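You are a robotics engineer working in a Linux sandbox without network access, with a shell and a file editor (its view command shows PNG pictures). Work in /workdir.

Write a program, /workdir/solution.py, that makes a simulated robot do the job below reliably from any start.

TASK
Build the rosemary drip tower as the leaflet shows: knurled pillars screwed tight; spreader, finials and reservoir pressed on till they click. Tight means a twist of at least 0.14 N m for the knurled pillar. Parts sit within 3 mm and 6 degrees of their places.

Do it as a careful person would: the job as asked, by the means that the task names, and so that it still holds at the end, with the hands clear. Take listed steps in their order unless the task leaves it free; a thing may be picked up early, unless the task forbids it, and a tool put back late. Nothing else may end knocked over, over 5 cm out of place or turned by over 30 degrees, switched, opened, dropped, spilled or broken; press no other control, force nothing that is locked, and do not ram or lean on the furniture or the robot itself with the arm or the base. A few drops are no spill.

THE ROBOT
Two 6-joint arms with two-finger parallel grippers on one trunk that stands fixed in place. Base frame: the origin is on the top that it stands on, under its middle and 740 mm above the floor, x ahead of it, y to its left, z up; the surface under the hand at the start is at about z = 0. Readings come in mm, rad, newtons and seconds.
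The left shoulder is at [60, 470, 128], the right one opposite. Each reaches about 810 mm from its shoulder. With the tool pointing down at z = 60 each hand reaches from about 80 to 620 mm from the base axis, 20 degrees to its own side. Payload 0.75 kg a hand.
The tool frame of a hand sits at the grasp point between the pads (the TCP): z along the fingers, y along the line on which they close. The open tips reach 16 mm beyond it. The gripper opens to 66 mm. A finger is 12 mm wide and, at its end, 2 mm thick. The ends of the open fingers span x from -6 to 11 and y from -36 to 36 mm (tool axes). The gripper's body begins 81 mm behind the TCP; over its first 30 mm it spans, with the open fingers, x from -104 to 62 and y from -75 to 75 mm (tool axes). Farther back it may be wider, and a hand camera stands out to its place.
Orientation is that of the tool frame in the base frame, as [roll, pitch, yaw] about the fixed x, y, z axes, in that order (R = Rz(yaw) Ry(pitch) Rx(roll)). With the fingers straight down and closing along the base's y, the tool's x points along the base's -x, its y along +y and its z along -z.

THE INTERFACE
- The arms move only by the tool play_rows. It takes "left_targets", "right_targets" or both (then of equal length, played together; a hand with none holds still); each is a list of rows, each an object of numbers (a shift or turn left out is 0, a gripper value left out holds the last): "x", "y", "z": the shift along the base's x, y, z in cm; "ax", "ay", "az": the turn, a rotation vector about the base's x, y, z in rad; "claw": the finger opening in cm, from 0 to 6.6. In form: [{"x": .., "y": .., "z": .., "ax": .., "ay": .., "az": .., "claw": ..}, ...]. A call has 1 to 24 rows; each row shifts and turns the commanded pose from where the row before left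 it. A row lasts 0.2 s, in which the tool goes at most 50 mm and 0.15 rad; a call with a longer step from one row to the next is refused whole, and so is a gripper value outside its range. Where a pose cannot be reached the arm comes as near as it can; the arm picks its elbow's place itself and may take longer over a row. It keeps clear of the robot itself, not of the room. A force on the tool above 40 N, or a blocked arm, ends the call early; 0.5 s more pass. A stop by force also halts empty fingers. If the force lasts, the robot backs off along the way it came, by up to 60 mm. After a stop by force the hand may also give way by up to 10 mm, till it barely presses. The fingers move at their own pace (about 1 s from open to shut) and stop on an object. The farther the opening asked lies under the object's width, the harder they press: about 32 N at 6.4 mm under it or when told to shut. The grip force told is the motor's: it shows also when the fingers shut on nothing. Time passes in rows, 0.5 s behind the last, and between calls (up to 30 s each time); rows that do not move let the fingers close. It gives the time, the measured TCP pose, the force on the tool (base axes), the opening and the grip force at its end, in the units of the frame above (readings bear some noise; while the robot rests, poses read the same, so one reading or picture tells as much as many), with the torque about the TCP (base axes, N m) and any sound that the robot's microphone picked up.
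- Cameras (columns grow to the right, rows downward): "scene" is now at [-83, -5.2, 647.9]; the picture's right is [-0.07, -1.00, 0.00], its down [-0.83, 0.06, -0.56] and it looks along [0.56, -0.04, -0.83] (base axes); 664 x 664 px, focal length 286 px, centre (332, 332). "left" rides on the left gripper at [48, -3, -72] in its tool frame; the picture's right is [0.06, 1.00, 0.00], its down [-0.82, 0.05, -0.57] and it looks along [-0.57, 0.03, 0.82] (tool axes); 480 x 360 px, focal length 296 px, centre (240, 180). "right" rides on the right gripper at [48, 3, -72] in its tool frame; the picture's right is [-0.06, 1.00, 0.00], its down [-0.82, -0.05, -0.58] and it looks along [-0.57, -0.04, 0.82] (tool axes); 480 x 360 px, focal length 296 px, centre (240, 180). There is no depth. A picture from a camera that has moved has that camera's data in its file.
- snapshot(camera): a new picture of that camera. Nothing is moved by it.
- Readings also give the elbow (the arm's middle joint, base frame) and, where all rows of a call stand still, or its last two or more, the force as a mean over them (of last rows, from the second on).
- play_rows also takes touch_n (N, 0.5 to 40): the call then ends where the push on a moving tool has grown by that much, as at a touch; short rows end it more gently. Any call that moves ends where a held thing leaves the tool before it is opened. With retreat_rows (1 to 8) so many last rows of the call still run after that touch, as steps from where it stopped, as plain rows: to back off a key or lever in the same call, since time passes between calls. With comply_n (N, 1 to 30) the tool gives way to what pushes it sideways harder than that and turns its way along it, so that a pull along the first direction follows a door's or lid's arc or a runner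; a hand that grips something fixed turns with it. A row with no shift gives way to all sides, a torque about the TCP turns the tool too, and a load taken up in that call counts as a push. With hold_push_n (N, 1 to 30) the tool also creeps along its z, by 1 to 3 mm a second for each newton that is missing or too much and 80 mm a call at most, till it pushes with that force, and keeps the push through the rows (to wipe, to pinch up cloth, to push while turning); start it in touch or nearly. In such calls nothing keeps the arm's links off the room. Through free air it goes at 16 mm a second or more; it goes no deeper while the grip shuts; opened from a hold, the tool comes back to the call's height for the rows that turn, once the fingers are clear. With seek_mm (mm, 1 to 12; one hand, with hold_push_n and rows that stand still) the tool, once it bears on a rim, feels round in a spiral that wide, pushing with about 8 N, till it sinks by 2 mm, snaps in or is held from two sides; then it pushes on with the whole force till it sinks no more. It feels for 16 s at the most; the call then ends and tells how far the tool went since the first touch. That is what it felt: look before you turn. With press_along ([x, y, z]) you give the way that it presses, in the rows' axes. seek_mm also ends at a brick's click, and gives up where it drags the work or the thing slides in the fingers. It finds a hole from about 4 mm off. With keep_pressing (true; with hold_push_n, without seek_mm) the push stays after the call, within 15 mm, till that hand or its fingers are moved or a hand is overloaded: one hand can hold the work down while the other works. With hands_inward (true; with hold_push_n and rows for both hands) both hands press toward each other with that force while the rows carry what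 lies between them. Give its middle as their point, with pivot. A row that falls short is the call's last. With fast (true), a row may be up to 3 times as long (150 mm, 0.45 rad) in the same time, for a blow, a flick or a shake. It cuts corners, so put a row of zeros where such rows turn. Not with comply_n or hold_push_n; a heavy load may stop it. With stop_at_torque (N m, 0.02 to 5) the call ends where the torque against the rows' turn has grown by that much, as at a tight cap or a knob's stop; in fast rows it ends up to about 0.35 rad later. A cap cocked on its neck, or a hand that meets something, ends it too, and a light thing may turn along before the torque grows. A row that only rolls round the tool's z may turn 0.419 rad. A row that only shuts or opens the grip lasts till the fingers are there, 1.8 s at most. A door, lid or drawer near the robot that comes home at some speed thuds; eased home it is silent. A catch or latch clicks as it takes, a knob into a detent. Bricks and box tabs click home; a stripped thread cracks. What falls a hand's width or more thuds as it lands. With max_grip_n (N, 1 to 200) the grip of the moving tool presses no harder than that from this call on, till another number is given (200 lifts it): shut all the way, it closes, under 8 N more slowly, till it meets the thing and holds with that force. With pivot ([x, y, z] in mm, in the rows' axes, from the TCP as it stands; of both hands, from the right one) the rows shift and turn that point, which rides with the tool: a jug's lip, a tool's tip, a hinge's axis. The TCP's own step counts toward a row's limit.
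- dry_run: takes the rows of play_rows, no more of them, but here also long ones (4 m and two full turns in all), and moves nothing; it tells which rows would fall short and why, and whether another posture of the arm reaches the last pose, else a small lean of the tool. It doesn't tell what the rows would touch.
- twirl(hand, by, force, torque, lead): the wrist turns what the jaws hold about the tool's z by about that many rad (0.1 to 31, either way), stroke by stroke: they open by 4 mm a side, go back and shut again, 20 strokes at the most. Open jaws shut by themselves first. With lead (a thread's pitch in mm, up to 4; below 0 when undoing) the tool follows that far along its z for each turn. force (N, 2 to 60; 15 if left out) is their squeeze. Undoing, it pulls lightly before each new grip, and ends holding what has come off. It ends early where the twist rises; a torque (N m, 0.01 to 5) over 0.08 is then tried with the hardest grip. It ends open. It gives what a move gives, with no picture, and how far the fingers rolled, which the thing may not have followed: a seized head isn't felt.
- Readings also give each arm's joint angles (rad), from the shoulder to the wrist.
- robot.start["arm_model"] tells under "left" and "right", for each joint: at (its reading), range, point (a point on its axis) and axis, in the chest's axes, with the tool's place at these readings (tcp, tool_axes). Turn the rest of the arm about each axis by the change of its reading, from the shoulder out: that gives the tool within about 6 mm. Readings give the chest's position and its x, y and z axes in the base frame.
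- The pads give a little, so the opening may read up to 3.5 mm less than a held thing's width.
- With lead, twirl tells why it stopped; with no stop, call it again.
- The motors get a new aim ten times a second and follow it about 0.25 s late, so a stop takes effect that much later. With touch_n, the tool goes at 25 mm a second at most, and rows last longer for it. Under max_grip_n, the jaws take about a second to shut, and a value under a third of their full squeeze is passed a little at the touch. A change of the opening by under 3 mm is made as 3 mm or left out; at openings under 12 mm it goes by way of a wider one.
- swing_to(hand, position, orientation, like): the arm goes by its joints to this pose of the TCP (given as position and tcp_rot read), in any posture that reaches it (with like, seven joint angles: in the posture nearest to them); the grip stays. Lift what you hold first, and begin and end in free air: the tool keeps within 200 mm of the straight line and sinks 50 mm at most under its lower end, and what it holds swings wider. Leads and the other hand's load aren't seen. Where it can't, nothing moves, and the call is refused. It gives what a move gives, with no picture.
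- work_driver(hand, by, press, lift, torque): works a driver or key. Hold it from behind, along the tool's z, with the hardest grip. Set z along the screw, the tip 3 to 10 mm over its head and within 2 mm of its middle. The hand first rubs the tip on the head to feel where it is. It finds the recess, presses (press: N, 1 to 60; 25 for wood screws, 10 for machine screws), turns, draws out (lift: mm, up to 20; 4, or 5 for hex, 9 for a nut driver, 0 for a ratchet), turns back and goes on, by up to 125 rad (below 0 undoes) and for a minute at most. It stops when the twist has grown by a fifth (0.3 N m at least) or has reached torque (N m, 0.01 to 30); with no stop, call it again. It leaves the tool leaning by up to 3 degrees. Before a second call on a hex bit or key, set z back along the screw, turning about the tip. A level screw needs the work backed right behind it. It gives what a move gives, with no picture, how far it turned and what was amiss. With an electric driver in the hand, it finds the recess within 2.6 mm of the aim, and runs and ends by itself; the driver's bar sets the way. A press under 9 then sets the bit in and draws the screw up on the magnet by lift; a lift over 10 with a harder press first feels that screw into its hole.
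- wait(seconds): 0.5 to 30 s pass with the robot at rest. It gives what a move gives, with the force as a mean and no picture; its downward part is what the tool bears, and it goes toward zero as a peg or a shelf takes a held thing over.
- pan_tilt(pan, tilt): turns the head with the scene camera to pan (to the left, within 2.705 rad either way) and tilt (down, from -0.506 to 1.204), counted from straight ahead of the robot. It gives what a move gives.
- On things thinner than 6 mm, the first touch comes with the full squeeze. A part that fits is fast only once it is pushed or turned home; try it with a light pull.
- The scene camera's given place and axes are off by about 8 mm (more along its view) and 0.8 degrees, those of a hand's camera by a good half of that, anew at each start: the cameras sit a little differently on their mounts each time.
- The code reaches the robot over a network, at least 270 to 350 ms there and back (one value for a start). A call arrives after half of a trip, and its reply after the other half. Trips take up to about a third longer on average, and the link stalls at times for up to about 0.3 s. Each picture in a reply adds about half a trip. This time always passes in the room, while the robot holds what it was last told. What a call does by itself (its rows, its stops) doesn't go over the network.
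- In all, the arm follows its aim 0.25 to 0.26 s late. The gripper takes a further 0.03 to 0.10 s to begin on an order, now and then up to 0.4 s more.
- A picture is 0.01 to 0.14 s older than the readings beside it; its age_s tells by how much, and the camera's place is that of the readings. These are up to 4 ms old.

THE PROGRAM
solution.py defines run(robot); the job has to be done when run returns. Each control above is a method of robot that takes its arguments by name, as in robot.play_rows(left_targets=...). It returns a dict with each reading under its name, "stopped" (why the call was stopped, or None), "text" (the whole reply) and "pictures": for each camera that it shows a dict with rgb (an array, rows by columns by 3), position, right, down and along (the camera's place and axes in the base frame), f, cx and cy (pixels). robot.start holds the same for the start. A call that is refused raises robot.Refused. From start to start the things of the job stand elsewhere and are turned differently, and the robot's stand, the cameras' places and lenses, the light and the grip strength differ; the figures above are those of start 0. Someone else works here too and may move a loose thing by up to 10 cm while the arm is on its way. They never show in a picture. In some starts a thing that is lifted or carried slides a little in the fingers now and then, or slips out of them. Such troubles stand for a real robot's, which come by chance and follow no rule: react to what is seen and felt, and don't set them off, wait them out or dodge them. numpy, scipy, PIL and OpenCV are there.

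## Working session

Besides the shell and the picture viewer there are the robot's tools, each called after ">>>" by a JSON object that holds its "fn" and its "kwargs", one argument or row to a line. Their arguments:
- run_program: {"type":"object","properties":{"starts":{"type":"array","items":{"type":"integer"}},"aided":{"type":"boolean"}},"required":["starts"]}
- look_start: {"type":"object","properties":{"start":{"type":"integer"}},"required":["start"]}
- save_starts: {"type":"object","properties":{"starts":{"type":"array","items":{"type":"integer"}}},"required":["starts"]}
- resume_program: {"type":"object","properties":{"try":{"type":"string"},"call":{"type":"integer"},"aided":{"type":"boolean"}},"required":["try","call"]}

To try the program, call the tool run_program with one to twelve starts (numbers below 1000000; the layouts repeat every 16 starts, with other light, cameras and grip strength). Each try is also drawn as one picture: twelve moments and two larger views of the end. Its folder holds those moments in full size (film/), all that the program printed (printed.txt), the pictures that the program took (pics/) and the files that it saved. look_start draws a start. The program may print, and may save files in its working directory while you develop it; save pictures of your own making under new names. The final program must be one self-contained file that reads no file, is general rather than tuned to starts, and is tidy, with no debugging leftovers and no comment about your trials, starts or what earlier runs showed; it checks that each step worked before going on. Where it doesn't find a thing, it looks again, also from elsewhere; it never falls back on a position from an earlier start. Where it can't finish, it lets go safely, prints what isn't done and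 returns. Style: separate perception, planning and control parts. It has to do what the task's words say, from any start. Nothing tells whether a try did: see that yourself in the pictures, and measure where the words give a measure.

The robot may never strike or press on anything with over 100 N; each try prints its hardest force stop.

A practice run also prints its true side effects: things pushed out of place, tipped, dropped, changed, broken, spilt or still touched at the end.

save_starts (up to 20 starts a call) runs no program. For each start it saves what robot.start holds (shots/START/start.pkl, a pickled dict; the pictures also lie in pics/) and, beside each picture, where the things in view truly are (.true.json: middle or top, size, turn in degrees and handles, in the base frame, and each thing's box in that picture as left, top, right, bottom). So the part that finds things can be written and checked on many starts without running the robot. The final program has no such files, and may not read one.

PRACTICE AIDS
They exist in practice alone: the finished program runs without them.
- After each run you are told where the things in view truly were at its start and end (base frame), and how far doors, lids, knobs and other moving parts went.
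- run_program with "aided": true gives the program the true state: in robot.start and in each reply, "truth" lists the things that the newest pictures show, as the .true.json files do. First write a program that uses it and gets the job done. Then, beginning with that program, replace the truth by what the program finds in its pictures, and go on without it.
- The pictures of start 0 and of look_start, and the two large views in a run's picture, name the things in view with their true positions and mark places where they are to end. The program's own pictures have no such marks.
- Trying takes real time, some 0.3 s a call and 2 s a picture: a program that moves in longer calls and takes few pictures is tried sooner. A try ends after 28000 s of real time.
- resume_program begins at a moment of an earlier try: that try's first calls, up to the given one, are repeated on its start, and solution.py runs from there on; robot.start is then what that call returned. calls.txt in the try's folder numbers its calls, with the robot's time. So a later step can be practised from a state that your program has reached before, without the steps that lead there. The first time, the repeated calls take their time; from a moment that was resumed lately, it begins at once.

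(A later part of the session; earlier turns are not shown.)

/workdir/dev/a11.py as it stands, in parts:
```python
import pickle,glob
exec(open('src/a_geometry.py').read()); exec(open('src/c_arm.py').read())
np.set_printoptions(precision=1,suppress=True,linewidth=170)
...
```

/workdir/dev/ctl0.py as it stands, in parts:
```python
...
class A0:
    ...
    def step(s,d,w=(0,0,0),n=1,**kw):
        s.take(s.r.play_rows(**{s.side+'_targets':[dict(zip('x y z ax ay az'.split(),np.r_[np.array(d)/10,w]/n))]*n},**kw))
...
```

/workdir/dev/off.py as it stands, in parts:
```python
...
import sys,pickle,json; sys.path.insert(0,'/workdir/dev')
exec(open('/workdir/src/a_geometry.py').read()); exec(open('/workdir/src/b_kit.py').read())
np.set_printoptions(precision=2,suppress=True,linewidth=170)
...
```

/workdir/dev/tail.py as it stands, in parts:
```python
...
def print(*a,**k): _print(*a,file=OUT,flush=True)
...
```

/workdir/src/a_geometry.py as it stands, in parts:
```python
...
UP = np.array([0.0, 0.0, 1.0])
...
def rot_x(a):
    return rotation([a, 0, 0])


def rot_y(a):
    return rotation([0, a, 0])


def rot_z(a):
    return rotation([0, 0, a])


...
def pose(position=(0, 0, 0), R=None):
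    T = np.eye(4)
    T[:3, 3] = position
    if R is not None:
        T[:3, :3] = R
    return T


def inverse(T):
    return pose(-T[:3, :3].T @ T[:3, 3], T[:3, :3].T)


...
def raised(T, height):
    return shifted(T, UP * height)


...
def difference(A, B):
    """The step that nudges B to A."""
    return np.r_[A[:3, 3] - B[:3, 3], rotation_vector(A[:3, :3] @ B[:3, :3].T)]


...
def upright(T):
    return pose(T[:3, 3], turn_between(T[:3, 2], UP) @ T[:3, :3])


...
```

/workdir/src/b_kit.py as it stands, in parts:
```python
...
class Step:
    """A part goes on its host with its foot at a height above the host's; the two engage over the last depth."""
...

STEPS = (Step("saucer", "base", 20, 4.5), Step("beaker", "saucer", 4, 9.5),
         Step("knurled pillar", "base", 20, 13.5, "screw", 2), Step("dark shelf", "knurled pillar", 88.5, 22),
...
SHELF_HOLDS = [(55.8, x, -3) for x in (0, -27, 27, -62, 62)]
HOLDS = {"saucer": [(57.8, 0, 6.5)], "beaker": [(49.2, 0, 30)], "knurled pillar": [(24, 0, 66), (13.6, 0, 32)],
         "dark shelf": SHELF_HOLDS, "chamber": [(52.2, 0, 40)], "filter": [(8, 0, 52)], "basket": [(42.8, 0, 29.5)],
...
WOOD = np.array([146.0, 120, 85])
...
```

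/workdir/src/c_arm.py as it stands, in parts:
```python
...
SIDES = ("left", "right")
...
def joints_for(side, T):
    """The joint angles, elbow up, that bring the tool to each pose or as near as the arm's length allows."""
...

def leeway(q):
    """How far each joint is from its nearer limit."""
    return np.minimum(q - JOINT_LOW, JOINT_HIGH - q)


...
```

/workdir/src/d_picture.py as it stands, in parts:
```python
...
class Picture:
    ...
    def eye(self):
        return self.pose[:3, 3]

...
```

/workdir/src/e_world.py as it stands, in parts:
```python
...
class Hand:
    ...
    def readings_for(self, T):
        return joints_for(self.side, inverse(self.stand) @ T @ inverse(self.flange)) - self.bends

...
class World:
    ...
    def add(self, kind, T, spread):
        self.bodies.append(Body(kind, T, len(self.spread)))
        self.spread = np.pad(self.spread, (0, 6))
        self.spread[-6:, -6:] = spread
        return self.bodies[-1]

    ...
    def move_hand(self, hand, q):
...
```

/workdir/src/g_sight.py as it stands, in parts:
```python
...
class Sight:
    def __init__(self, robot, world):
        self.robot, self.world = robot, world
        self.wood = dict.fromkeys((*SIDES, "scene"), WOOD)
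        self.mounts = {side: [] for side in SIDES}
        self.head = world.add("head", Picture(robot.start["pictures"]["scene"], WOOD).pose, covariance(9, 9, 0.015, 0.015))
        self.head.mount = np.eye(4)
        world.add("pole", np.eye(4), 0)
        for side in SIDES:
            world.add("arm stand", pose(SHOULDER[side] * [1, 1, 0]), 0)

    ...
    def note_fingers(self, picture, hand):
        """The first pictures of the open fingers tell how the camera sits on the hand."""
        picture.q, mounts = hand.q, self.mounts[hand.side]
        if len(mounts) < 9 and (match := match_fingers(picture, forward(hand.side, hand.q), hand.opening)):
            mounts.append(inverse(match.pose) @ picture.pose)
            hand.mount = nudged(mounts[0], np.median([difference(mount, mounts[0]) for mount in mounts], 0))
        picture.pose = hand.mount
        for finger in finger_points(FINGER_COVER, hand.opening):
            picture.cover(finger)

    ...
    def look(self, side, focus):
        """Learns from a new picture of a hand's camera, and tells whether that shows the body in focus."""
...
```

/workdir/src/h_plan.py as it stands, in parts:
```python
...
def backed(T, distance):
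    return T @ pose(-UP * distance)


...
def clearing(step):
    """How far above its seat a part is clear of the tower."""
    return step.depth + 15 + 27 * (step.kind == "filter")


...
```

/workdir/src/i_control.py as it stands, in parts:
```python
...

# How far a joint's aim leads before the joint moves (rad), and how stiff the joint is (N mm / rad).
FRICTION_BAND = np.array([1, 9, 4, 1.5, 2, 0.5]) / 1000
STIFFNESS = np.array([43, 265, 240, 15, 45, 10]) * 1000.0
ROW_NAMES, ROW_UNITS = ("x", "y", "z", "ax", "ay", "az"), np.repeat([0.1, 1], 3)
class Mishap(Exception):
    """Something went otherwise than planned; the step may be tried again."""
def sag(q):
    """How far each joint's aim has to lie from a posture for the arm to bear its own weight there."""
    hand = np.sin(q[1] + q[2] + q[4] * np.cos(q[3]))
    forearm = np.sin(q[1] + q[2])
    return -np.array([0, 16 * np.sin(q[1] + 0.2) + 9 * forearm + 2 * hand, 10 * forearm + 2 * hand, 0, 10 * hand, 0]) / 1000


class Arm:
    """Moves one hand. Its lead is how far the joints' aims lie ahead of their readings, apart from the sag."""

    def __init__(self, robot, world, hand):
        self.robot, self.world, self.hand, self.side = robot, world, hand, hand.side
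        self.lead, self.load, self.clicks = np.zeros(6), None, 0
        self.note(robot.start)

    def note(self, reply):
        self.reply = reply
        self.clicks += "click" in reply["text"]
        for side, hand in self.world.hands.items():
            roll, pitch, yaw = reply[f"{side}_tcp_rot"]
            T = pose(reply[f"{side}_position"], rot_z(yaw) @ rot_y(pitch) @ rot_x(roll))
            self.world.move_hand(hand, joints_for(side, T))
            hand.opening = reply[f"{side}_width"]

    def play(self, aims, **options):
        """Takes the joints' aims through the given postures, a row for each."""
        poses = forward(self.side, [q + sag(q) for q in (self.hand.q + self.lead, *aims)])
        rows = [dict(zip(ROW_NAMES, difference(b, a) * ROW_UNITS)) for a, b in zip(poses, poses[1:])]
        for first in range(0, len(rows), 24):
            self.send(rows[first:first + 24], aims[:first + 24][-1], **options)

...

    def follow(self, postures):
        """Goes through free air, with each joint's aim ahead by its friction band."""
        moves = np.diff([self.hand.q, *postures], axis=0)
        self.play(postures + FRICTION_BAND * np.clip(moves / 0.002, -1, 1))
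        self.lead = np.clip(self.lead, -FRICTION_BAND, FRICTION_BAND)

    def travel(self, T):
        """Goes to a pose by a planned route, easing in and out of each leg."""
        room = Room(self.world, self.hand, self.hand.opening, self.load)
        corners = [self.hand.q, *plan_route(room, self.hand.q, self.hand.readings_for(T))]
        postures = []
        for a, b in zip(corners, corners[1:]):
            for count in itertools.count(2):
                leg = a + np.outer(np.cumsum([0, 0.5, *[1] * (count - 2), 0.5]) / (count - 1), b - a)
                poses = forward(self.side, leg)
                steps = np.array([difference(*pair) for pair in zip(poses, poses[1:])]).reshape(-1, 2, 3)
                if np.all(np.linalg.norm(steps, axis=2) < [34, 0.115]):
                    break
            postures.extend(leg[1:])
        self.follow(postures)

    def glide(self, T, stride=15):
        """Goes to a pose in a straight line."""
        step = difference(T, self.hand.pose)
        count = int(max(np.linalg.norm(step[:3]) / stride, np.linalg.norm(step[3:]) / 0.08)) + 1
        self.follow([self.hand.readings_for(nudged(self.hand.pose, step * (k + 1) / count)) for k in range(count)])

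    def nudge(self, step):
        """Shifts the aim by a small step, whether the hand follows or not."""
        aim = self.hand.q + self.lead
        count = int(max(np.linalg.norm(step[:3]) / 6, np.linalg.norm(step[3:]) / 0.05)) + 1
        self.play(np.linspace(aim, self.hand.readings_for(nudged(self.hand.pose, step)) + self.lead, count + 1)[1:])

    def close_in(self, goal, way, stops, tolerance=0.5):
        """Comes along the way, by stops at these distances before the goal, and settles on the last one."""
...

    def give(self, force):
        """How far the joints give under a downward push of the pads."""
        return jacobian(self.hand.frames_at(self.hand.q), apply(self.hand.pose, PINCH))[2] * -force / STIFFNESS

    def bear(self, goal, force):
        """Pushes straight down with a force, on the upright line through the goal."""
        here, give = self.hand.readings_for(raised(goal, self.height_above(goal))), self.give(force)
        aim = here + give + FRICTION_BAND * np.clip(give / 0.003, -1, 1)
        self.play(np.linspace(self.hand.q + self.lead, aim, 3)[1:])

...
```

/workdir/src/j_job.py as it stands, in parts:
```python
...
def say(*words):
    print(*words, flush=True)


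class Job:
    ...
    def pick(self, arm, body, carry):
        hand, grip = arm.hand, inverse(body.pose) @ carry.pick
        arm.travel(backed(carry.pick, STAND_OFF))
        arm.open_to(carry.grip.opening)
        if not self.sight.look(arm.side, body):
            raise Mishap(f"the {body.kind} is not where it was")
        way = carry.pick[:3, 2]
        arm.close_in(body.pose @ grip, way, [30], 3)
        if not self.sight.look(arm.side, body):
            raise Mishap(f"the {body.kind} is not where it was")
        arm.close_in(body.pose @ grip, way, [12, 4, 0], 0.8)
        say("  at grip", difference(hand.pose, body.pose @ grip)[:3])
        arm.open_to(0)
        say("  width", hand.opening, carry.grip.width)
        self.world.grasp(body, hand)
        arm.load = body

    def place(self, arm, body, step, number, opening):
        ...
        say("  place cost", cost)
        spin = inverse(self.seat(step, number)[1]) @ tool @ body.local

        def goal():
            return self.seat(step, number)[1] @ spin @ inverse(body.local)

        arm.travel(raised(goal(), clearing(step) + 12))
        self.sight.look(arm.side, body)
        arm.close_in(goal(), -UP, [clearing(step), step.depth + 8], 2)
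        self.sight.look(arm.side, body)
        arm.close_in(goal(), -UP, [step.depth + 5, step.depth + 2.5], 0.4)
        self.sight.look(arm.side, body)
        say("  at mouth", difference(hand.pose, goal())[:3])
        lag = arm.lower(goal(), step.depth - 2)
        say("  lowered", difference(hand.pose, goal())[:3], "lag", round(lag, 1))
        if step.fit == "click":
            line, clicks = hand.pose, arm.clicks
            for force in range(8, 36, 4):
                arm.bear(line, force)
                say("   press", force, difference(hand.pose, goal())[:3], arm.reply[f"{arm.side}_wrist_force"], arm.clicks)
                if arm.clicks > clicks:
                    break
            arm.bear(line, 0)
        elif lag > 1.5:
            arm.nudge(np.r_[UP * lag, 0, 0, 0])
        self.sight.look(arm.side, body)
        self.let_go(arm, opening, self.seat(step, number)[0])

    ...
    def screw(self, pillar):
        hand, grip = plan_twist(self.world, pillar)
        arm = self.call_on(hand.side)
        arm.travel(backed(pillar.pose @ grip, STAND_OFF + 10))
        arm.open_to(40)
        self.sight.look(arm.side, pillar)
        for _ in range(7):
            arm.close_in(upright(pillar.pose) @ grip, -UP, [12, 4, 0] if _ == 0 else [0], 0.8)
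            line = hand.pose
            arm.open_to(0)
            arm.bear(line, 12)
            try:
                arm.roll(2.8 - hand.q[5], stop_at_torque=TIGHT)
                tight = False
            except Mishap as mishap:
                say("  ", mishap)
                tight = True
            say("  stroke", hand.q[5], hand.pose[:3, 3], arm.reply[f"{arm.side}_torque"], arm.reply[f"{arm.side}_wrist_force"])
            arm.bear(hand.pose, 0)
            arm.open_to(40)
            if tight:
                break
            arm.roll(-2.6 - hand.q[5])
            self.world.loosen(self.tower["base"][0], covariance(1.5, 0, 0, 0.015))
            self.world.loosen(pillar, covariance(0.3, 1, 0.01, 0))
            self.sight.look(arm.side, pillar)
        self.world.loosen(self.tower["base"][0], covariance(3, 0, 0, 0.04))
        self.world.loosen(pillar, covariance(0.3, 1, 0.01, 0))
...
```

```bash
cd /workdir && python3 - <<'E'
s=open('src/i_control.py').read()
a=s.index('# How far a joint'); b=s.index('STIFFNESS =')
s=s[:a]+'# How stiff each joint is, in N mm / rad.\n'+s[b:]
a=s.index('    return -np.array([0, 16'); b=s.index('class Arm')
s=s[:a]+'''    elbow = 9 * forearm + 3 * hand
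    return -np.array([0, 15.5 * np.sin(q[1] + 0.2) + elbow, elbow, 0, 4.3 * hand, 0]) / 1000


def band(q):
    """How far each joint's aim can lead before friction lets the joint follow."""
    return np.array([3.2, 3.9, 7.5, 2.8, 3.7, 2.8]) / 1000 + np.eye(6)[1] * 0.6 * abs(sag(q))


def ahead(q, move):
    """The aim that makes the joints end a move at the posture q."""
    return q + np.clip(3 * move, -0.9 * band(q), 0.9 * band(q))


'''+s[b:]
a=s.index('    def follow'); b=s.index('    def travel')
s=s[:a]+'''    def follow(self, postures):
        """Goes through free air, where a joint that has moved must lead by about its band."""
        before = [self.hand.q, *postures]
        self.play([ahead(q, q - last) for q, last in zip(postures, before)])
        moved, limit = self.hand.q - before[-2], band(self.hand.q)
        self.lead += 0.4 * (abs(moved) > 0.003) * (np.sign(moved) * 0.9 * limit - self.lead)
        self.lead += 0.5 * (np.clip(self.lead, -limit, limit) - self.lead)

'''+s[b:]
a=s.index('    def nudge'); b=s.index('    def give')
s=s[:a]+'''    def settle(self, goal, aside=0.5, height=0.9):
        """Steps to the goal again and again till the hand rests that near to it."""
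        for _ in range(9):
            left = difference(goal, self.hand.pose)
            if np.hypot(*left[:2]) < aside and abs(left[2]) < height and np.linalg.norm(left[3:]) < 0.015:
                break
            self.glide(goal, 8)
        print("      settle", _, left[:3], left[3:] * 1000)

    def height_above(self, goal):
        return self.hand.pose[2, 3] - goal[2, 3]

    def lower(self, goal):
        """Feeds straight down to the goal, or till something bears the hand."""
        height, last = self.height_above(goal), self.hand.q
        trace = []
        while self.height_above(goal) > 0 and self.height_above(goal) - height < 3:
            height -= 2 if height > 2 else 1.2
            q = self.hand.readings_for(raised(goal, height))
            self.play([ahead(q, q - self.hand.q)])
            trace.append(difference(self.hand.pose, raised(goal, height))[:3])
        print("      lower", *trace)

'''+s[b:]
s=s.replace('''        aim = here + give + FRICTION_BAND * np.clip(give / 0.003, -1, 1)
        self.play(np.linspace(self.hand.q + self.lead, aim, 3)[1:])''','''        self.play(np.linspace(self.hand.q + self.lead, ahead(here, give) + give, 3)[1:])''')
open('src/i_control.py','w').write(s)

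s=open('src/b_kit.py').read()
s=s.replace('[(24, 0, 66), (13.6, 0, 32)]','[(24, 0, 66)]').replace('Step("beaker", "saucer", 4, 9.5)','Step("beaker", "saucer", 4.8, 8.6)')
open('src/b_kit.py','w').write(s)

s=open('src/g_sight.py').read()
s=s.replace('''        picture.q, mounts = hand.q, self.mounts[hand.side]
''','''        self.world.move_hand(hand, joints_for(hand.side, picture.pose @ self.told_mounts[hand.side]))
        picture.q, mounts = hand.q, self.mounts[hand.side]
''').replace('''        self.head = world.add(''','''        self.told_mounts = {side: inverse(Picture(robot.start["pictures"][side], WOOD).pose) @ read_pose(robot.start, side)
                            for side in SIDES}
        self.head = world.add(''')
open('src/g_sight.py','w').write(s)
s=open('src/c_arm.py').read()
s=s.replace('''def leeway''','''def read_pose(reply, side):
    roll, pitch, yaw = reply[f"{side}_tcp_rot"]
    return pose(reply[f"{side}_position"], rot_z(yaw) @ rot_y(pitch) @ rot_x(roll))


def leeway''')
open('src/c_arm.py','w').write(s)
s=open('src/i_control.py').read()
s=s.replace('''            roll, pitch, yaw = reply[f"{side}_tcp_rot"]
            T = pose(reply[f"{side}_position"], rot_z(yaw) @ rot_y(pitch) @ rot_x(roll))
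            self.world.move_hand(hand, joints_for(side, T))
''','''            self.world.move_hand(hand, joints_for(side, read_pose(reply, side)))
''').replace('"click" in reply["text"]','"click" in str(reply.get("heard"))')
open('src/i_control.py','w').write(s)

s=open('src/j_job.py').read()
s=s.replace('''        way = carry.pick[:3, 2]
        arm.close_in(body.pose @ grip, way, [30], 3)
''','''        arm.glide(backed(body.pose @ grip, 28))
''').replace('''        arm.close_in(body.pose @ grip, way, [12, 4, 0], 0.8)
''','''        arm.glide(backed(body.pose @ grip, 4), 6)
        arm.settle(body.pose @ grip, 1.0)
''').replace('''        arm.close_in(goal(), -UP, [clearing(step), step.depth + 8], 2)
        self.sight.look(arm.side, body)
        arm.close_in(goal(), -UP, [step.depth + 5, step.depth + 2.5], 0.4)
        self.sight.look(arm.side, body)
''','''        arm.glide(raised(goal(), clearing(step)))
        arm.glide(raised(goal(), step.depth + 7), 8)
        self.sight.look(arm.side, body)
        arm.settle(raised(goal(), step.depth + 2.5), 0.5, 1.5)
''').replace('''        lag = arm.lower(goal(), step.depth - 2)
        say("  lowered", difference(hand.pose, goal())[:3], "lag", round(lag, 1))
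''','''        arm.lower(goal())
        say("  lowered", difference(hand.pose, goal())[:3])
        if arm.height_above(goal()) > (2.5 if step.fit == "loose" else step.depth - 2):
            self.sight.look(arm.side, body)
            raise Mishap("stuck")
''').replace('''            arm.bear(line, 0)
        elif lag > 1.5:
            arm.nudge(np.r_[UP * lag, 0, 0, 0])
''','''        arm.bear(hand.pose, 0)
''').replace('''            arm.close_in(upright(pillar.pose) @ grip, -UP, [12, 4, 0] if _ == 0 else [0], 0.8)
''','''            arm.settle(upright(pillar.pose) @ grip, 0.8, 2)
''')
open('src/j_job.py','w').write(s)
E
./mk
```

```text
(no output)
```

>>> {"fn": "run_program", "kwargs": {
  "starts": [0,2],
  "aided": true
}}

```text
start 0: the program ran to its end; ended at 245 s after 158 calls; force stops 0; side effects: drip low is still touched; picture: runs/016_start0/film.png
truly, at the start (base frame, mm): tower base middle [237.0, -35.0, 17.0], turned 91.0 degrees; drip saucer middle [69.0, -165.0, 7.0], turned -32.0 degrees; beaker middle [308.0, -307.0, 26.0], turned -44.0 degrees; plain pillar middle [436.0, 146.0, 58.0], turned -92.0 degrees; plain pillar middle [361.0, 148.0, 58.0], turned -92.0 degrees; dark shelf middle [391.0, -1.0, 16.0], turned -97.0 degrees; pale shelf middle [466.0, -10.0, 16.0], turned -97.0 degrees; herb chamber middle [565.0, -304.0, 31.0], turned -163.0 degrees; stem filter middle [272.0, -185.0, 35.0], turned -138.0 degrees; rosemary basket middle [340.0, 311.0, 27.0], turned 73.0 degrees; drip nozzle middle [451.0, -316.0, 46.0], turned -90.0 degrees; sealing ring middle [255.0, 148.0, 10.0], turned 1.0 degrees; reservoir lid middle [217.0, -426.0, 8.0], turned -27.0 degrees; vent stopper middle [451.0, -376.0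, 41.0], turned -90.0 degrees; knurled pillar middle [440.0, 286.0, 63.0], turned -92.0 degrees; finial middle [102.0, 93.0, 11.0], turned 145.0 degrees
truly, at the end (base frame, mm): tower base middle [237.0, -35.0, 17.0], turned 91.0 degrees; drip saucer middle [238.0, -34.0, 27.0], turned -62.0 degrees; beaker middle [239.0, -34.0, 51.0], turned -14.0 degrees; plain pillar middle [436.0, 146.0, 58.0], turned -92.0 degrees; dark shelf middle [391.0, -1.0, 16.0], turned -97.0 degrees; herb chamber middle [565.0, -304.0, 31.0], turned -163.0 degrees; stem filter middle [272.0, -185.0, 35.0], turned -138.0 degrees; rosemary basket middle [340.0, 311.0, 27.0], turned 73.0 degrees; drip nozzle middle [451.0, -316.0, 46.0], turned -90.0 degrees; sealing ring middle [255.0, 148.0, 10.0], turned 1.0 degrees; reservoir lid middle [217.0, -426.0, 8.0], turned -27.0 degrees; vent stopper middle [451.0, -376.0, 41.0], turned -90.0 degrees; knurled pillar middle [239.0, -105.0, 88.0], turned -136.0 degrees; finial middle [102.0, 93.0, 11.0], turned 145.0 degrees; knurled pillar middle [438.0, 216.0, 63.0], turned -92.0 degrees; finial middle [108.0, 337.0, 11.0], turned 16.0 degrees
ne 1821, in fit
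    return _fit(s,step,number)
  File "solution.py", line 1749, in fit
    self.place(arm, body, step, number, carry.grip.opening)
    ~~~~~~~~~~^^^^^^^^^^^^^^^^^^^^^^^^^^^^^^^^^^^^^^^^^^^^^
  File "solution.py", line 1692, in place
    raise Mishap("stuck")
<run_path>.Mishap: stuck

cpu 15 calls 158

start 2: the program ran to its end; ended at 539 s after 332 calls; force stops 0; side effects: drip lower is still touched; picture: runs/016_start2/film.png
truly, at the start (base frame, mm): tower base middle [216.0, -88.0, 17.0], turned -90.0 degrees; drip saucer middle [88.0, -157.0, 7.0], turned -86.0 degrees; beaker middle [323.0, -410.0, 26.0], turned 54.0 degrees; plain pillar middle [370.0, 55.0, 58.0], turned -90.0 degrees; plain pillar middle [295.0, 55.0, 58.0], turned -90.0 degrees; dark shelf middle [338.0, -139.0, 16.0], turned -88.0 degrees; pale shelf middle [414.0, -135.0, 16.0], turned -88.0 degrees; herb chamber middle [518.0, -393.0, 31.0], turned 133.0 degrees; stem filter middle [278.0, -551.0, 35.0], turned 143.0 degrees; rosemary basket middle [479.0, 173.0, 19.0], turned 142.0 degrees; drip nozzle middle [405.0, -365.0, 46.0], turned -90.0 degrees; sealing ring middle [152.0, 226.0, 4.0], turned -169.0 degrees; reservoir lid middle [118.0, -313.0, 8.0], turned -90.0 degrees; vent stopper middle [405.0, -425.0, 41.0], turned -90.0 degrees; knurled pillar middle [370.0, 195.0, 63.0], turned -90.0 degrees; finial middle [80.0, 140.0, 11.0], turned -141.0 degrees
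truly, at the end (base frame, mm): tower base middle [215.0, -90.0, 17.0], turned -90.0 degrees; drip saucer middle [215.0, -89.0, 27.0], turned -112.0 degrees; beaker middle [215.0, -88.0, 51.0], turned 99.0 degrees; plain pillar middle [370.0, 55.0, 58.0], turned -90.0 degrees; plain pillar middle [295.0, 55.0, 58.0], turned -90.0 degrees; dark shelf middle [214.0, -87.0, 134.0], turned -90.0 degrees; pale shelf middle [414.0, -135.0, 16.0], turned -88.0 degrees; stem filter middle [278.0, -551.0, 35.0], turned 143.0 degrees; rosemary basket middle [479.0, 173.0, 19.0], turned 142.0 degrees; drip nozzle middle [405.0, -365.0, 46.0], turned -90.0 degrees; sealing ring middle [152.0, 226.0, 4.0], turned -169.0 degrees; reservoir lid middle [118.0, -313.0, 8.0], turned -90.0 degrees; knurled pillar middle [214.0, -158.0, 75.0], turned -131.0 degrees; finial middle [80.0, 140.0, 11.0], turned -141.0 degrees; knurled pillar middle [215.0, -22.0, 75.0], turned -115.0 degrees; finial middle [219.0, 79.0, 19.0], turned 139.0 degrees
ne 1821, in fit
    return _fit(s,step,number)
  File "solution.py", line 1749, in fit
    self.place(arm, body, step, number, carry.grip.opening)
    ~~~~~~~~~~^^^^^^^^^^^^^^^^^^^^^^^^^^^^^^^^^^^^^^^^^^^^^
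  File "solution.py", line 1692, in place
    raise Mishap("stuck")
<run_path>.Mishap: stuck

cpu 20 calls 332
```

```bash
cd /workdir && for s in 0 2; do grep -v -e look -e 'place cost' -e 'at grip' -e 'at mouth' runs/016_start$s/out.txt | sed -e 's/| base err[^|]*z 0.0//; s/  */ /g; s/\[ /[/g' | cut -c1-230 | head -75; done
```

```text
== saucer 0 call 60 cpu 12
saucer right 12 t 98.7
 settle 7 [0.6 -0.3 0.3] [0.2 -1.3 -1.6]
 width 56.1 57.8
 settle 6 [0.3 -0. 0.9] [-0.6 1.4 -4.3]
 lower [0.2 0. 1.6] [0.3 0.8 2.9] [-1. -0.8 1.9] [-0.5 -1.3 1.6] [0.3 0.2 2.5] [0.2 0.1 3. ]
 lowered [0.2 0.1 -0.4]
 seated [1.2 0.9 -0.4] 0.8
== beaker 0 call 98 cpu 13
beaker right 12 t 158.9
 settle 1 [-0.3 -0.8 0.3] [-3.5 1.7 1.8]
 width 47.3 49.2
 settle 7 [-0.2 0. 0.1] [0.1 1.1 -0.3]
 lower [-0.2 0.6 2.2] [0.5 0.9 0.9] [-0.4 0.9 2. ] [-0.1 0.4 0.2] [-0.1 0.3 1.7] [-0.1 0.6 2.1] [-0.2 0.2 1.6] [0.3 0.2 2.2]
 lowered [0.3 0.2 -0.4]
 seated [0.6 0.7 -0.8] 0.2
== knurled pillar 0 call 133 cpu 14
knurled pillar left 24 t 55.6
 settle 1 [0. -0.9 0.7] [-2.4 -1.6 3.4]
 width 24.1 24
 settle 3 [-0.3 0.2 -1.5] [1.9 0.5 0.2]
 lower [0.3 -0.5 1. ] [-0.4 1.1 -1. ] [-0.7 0.8 0.9] [-0.6 -1.6 3.1]
 lowered [-0.6 -1.6 12.6]
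Traceback (most recent call last):
 File "solution.py", line 1830, in run
 job.build()
 ~~~~~~~~~^^
 File "solution.py", line 1761, in build
 self.fit(step, number)
 ~~~~~~~~^^^^^^^^^^^^^^
 File "solution.py", line 1821, in fit
 return _fit(s,step,number)
 File "solution.py", line 1749, in fit
 self.place(arm, body, step, number, carry.grip.opening)
 ~~~~~~~~~~^^^^^^^^^^^^^^^^^^^^^^^^^^^^^^^^^^^^^^^^^^^^^
 File "solution.py", line 1692, in place
 raise Mishap("stuck")
<run_path>.Mishap: stuck

== saucer 0 call 60 cpu 12
saucer right 0 t 84.8
 settle 2 [0.4 -0.7 -0.1] [-4.3 0. 4.1]
 width 56.6 57.8
 settle 5 [-0.1 -0.1 -0.2] [-1.4 1.6 -6.4]
 lower [-0.2 0. 1.4] [0.2 0.1 0.9] [0. 0. 1.2] [0.1 -0.2 1.9] [0. -0.2 2.8] [-0.1 -0.2 3.9]
 lowered [-0.1 -0.2 1.5]
 seated [0.6 1. -0.1] 1.8
== beaker 0 call 92 cpu 14
beaker right 12 t 133.7
 settle 2 [1. -0.1 0.4] [-0.8 -5.2 0.1]
 width 48.0 49.2
 settle 4 [0.2 0.3 0.9] [1.3 -0.7 -2.3]
 lower [-0.1 0.9 0.1] [-0.3 0.2 0.2] [-0.2 0.6 0.1] [-0.2 0.4 1.6] [-0.3 -0. -0.3]
 lowered [-0.3 -0. -0.1]
 seated [0.4 1.7 -0.9] 0.4
== knurled pillar 0 call 122 cpu 15
knurled pillar left 24 t 46.8
 settle 2 [0.1 0.4 0.1] [1.4 -1.9 4.8]
 width 23.7 24
 settle 3 [-0.4 -0.1 -0.3] [0.8 0.5 0.5]
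 lower [-0.3 0.1 -0.8] [-0.1 -0.2 -1.1] [-0.2 -0. 0.9] [-0.8 0.3 -5. ] [-1.3 0.6 -2.8] [-0.5 -1.3 -0.8] [-0.2 -1.2 1.2] [-0.5 -0.3 3.4]
 lowered [-0.5 -0.3 3.7]
 settle 5 [-0. 0.2 -0.9] [-1.9 -0.1 -2.2]
 stroke 2.793952087014442 [216.5 -156.8 105.4] [-0.33, -0.03, 0.07] [4.8, 10.1, 14.2]
 settle 4 [0.5 0.5 -0.3] [2.8 -2.2 0.9]
 stroke 2.793504966247675 [216.6 -156.2 104.5] [-0.14, -0.11, 0.03] [3.8, 6.1, 12.1]
 settle 3 [-0.6 0.3 -0.4] [-2.4 5.3 -0.4]
 stroke 2.802723268215658 [216.3 -156.3 104.5] [-0.19, 0.1, 0.08] [3.7, 7.3, 12.2]
 settle 4 [-0.3 0.2 -0.7] [-3.4 3.7 2.5]
 ! 207 [('stopped', 'stopped in row 24 (right hand): the torque grew by the amount asked; the commanded pose is now the measured one')]
 stopped in row 24 (right hand): the torque grew by the amount asked; the commanded pose is now the measured one
 stroke 0.5434785123495104 [211.5 -159.2 104. ] [-0.18, -0.13, -0.18] [-1.7, -0.7, 0.6]
 seated [0.6 -0.3 3.9] 0.4
== knurled pillar 1 call 211 cpu 17
knurled pillar left 0 t 222.8
 settle 1 [0.4 0.6 -0.5] [3.8 4.2 3.4]
 width 23.7 24
 settle 1 [0.1 -0.3 -0.2] [-0.7 2.8 -2.8]
 lower [-0.7 0.3 1.7] [-0.5 -0.1 -0.1] [-0.6 0.4 1.4] [-0.7 -0.2 0.3] [-0.6 0.1 0.1] [-0.6 0. 2. ] [-0.4 -0.7 3.7]
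 lowered [-0.4 -0.7 5.9]
 settle 4 [-0.6 -0. 1. ] [3.1 -2.4 -2. ]
 stroke 2.7976159415496924 [216.8 -20.3 103.7] [0.19, -0.07, 0.02] [-0.4, -2.2, 14.9]
 settle 5 [0.1 0.2 1.3] [0.8 -0.2 1.6]
 stroke 2.7969104269888705 [217. -22.6 104.7] [0.36, -0.12, -0.02] [-1.8, -5.0, 14.9]
 settle 4 [-0. 0.6 -0.2] [-1.1 0. 3.4]
 stroke 2.797367966429032 [217. -20.9 106.3] [-0.24, 0.1, 0.04] [5.5, 15.2, 16.4]
 settle 4 [-0.3 -0.7 -1.6] [-5. -1. -1.8]
 ! 292 [('stopped', 'stopped in row 23 (right hand): the torque grew by the amount asked; the commanded pose is now the measured one')]
 stopped in row 23 (right hand): the torque grew by the amount asked; the commanded pose is now the measured one
 stroke 0.38812158959069687 [213. -23.4 106.5] [-0.43, 0.1, -0.15] [3.6, 9.7, 5.7]
 seated [0.3 -0.6 5.9] 0.2
== dark shelf 0 call 296 cpu 19
dark shelf right 0 t 497.1
 settle 8 [0.2 1.3 0.7] [3.7 -0.4 -3. ]
 width 55.0 55.8
 settle 7 [-0.2 -0.1 -0.2] [-1.9 -0.2 -2.9]
 lower [0.9 -1.4 -0.3] [-0.7 -0.8 0.5] [0.9 -0.5 2.5] [-1.1 0.1 2.1] [-1. 0.1 4. ]
 lowered [-1. 0.1 18.7]
Traceback (most recent call last):
 File "solution.py", line 1830, in run
 job.build()
 ~~~~~~~~~^^
 File "solution.py", line 1761, in build
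 self.fit(step, number)
 ~~~~~~~~^^^^^^^^^^^^^^
 File "solution.py", line 1821, in fit
 return _fit(s,step,number)
 File "solution.py", line 1749, in fit
 self.place(arm, body, step, number, carry.grip.opening)
 ~~~~~~~~~~^^^^^^^^^^^^^^^^^^^^^^^^^^^^^^^^^^^^^^^^^^^^^
 File "solution.py", line 1692, in place
 raise Mishap("stuck")
<run_path>.Mishap: stuck
```

```bash
cd /workdir && ls && wc -l src/*.py dev/*.py && cat mk
```

```text
dev
mk
pics
runs
shots
solution.py
src
start0
   256 src/a_geometry.py
   116 src/b_kit.py
    74 src/c_arm.py
   227 src/d_picture.py
   195 src/e_world.py
   167 src/f_find.py
   172 src/g_sight.py
   243 src/h_plan.py
   130 src/i_control.py
   186 src/j_job.py
    22 dev/a1.py
     9 dev/a10.py
    17 dev/a11.py
    13 dev/a12.py
    15 dev/a2.py
    15 dev/a3.py
    38 dev/a4.py
    12 dev/a5.py
    18 dev/a6.py
     6 dev/a7.py
    49 dev/a8.py
    11 dev/a9.py
    42 dev/b1.py
    24 dev/b2.py
    15 dev/b3.py
    23 dev/b4.py
    15 dev/b5.py
    16 dev/b6.py
    57 dev/b7.py
     9 dev/b8.py
    23 dev/b9.py
    46 dev/b_kit_old.py
    82 dev/base.py
    18 dev/c1.py
    13 dev/c2.py
    17 dev/c3.py
    17 dev/c4.py
    11 dev/c5.py
    20 dev/c6.py
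    26 dev/c7.py
    65 dev/c_arm_old.py
     3 dev/cal0.py
    62 dev/ctl0.py
    35 dev/e1.py
    33 dev/e2.py
    35 dev/e3.py
    15 dev/e4.py
    17 dev/e5.py
    17 dev/e6.py
    31 dev/e7.py
    10 dev/e8.py
    17 dev/kin.py
    27 dev/lib.py
    14 dev/lm.py
    15 dev/mont.py
   100 dev/off.py
    29 dev/p1.py
    65 dev/tail.py
  3055 total
#!/bin/bash
# mk [resume-checkpoint] [stop-kind] : dev build
cd /workdir; { echo "import os; os.environ['OPENBLAS_NUM_THREADS']='1'"; cat src/*.py; echo "RESUME='${1:+/workdir/runs/$1.pkl}'; STOP='$2'; KEEP=${KEEP:-1}"; cat dev/tail.py; } > solution.py; python3 -c "import ast;ast.parse(open('solution.py').read())"
```

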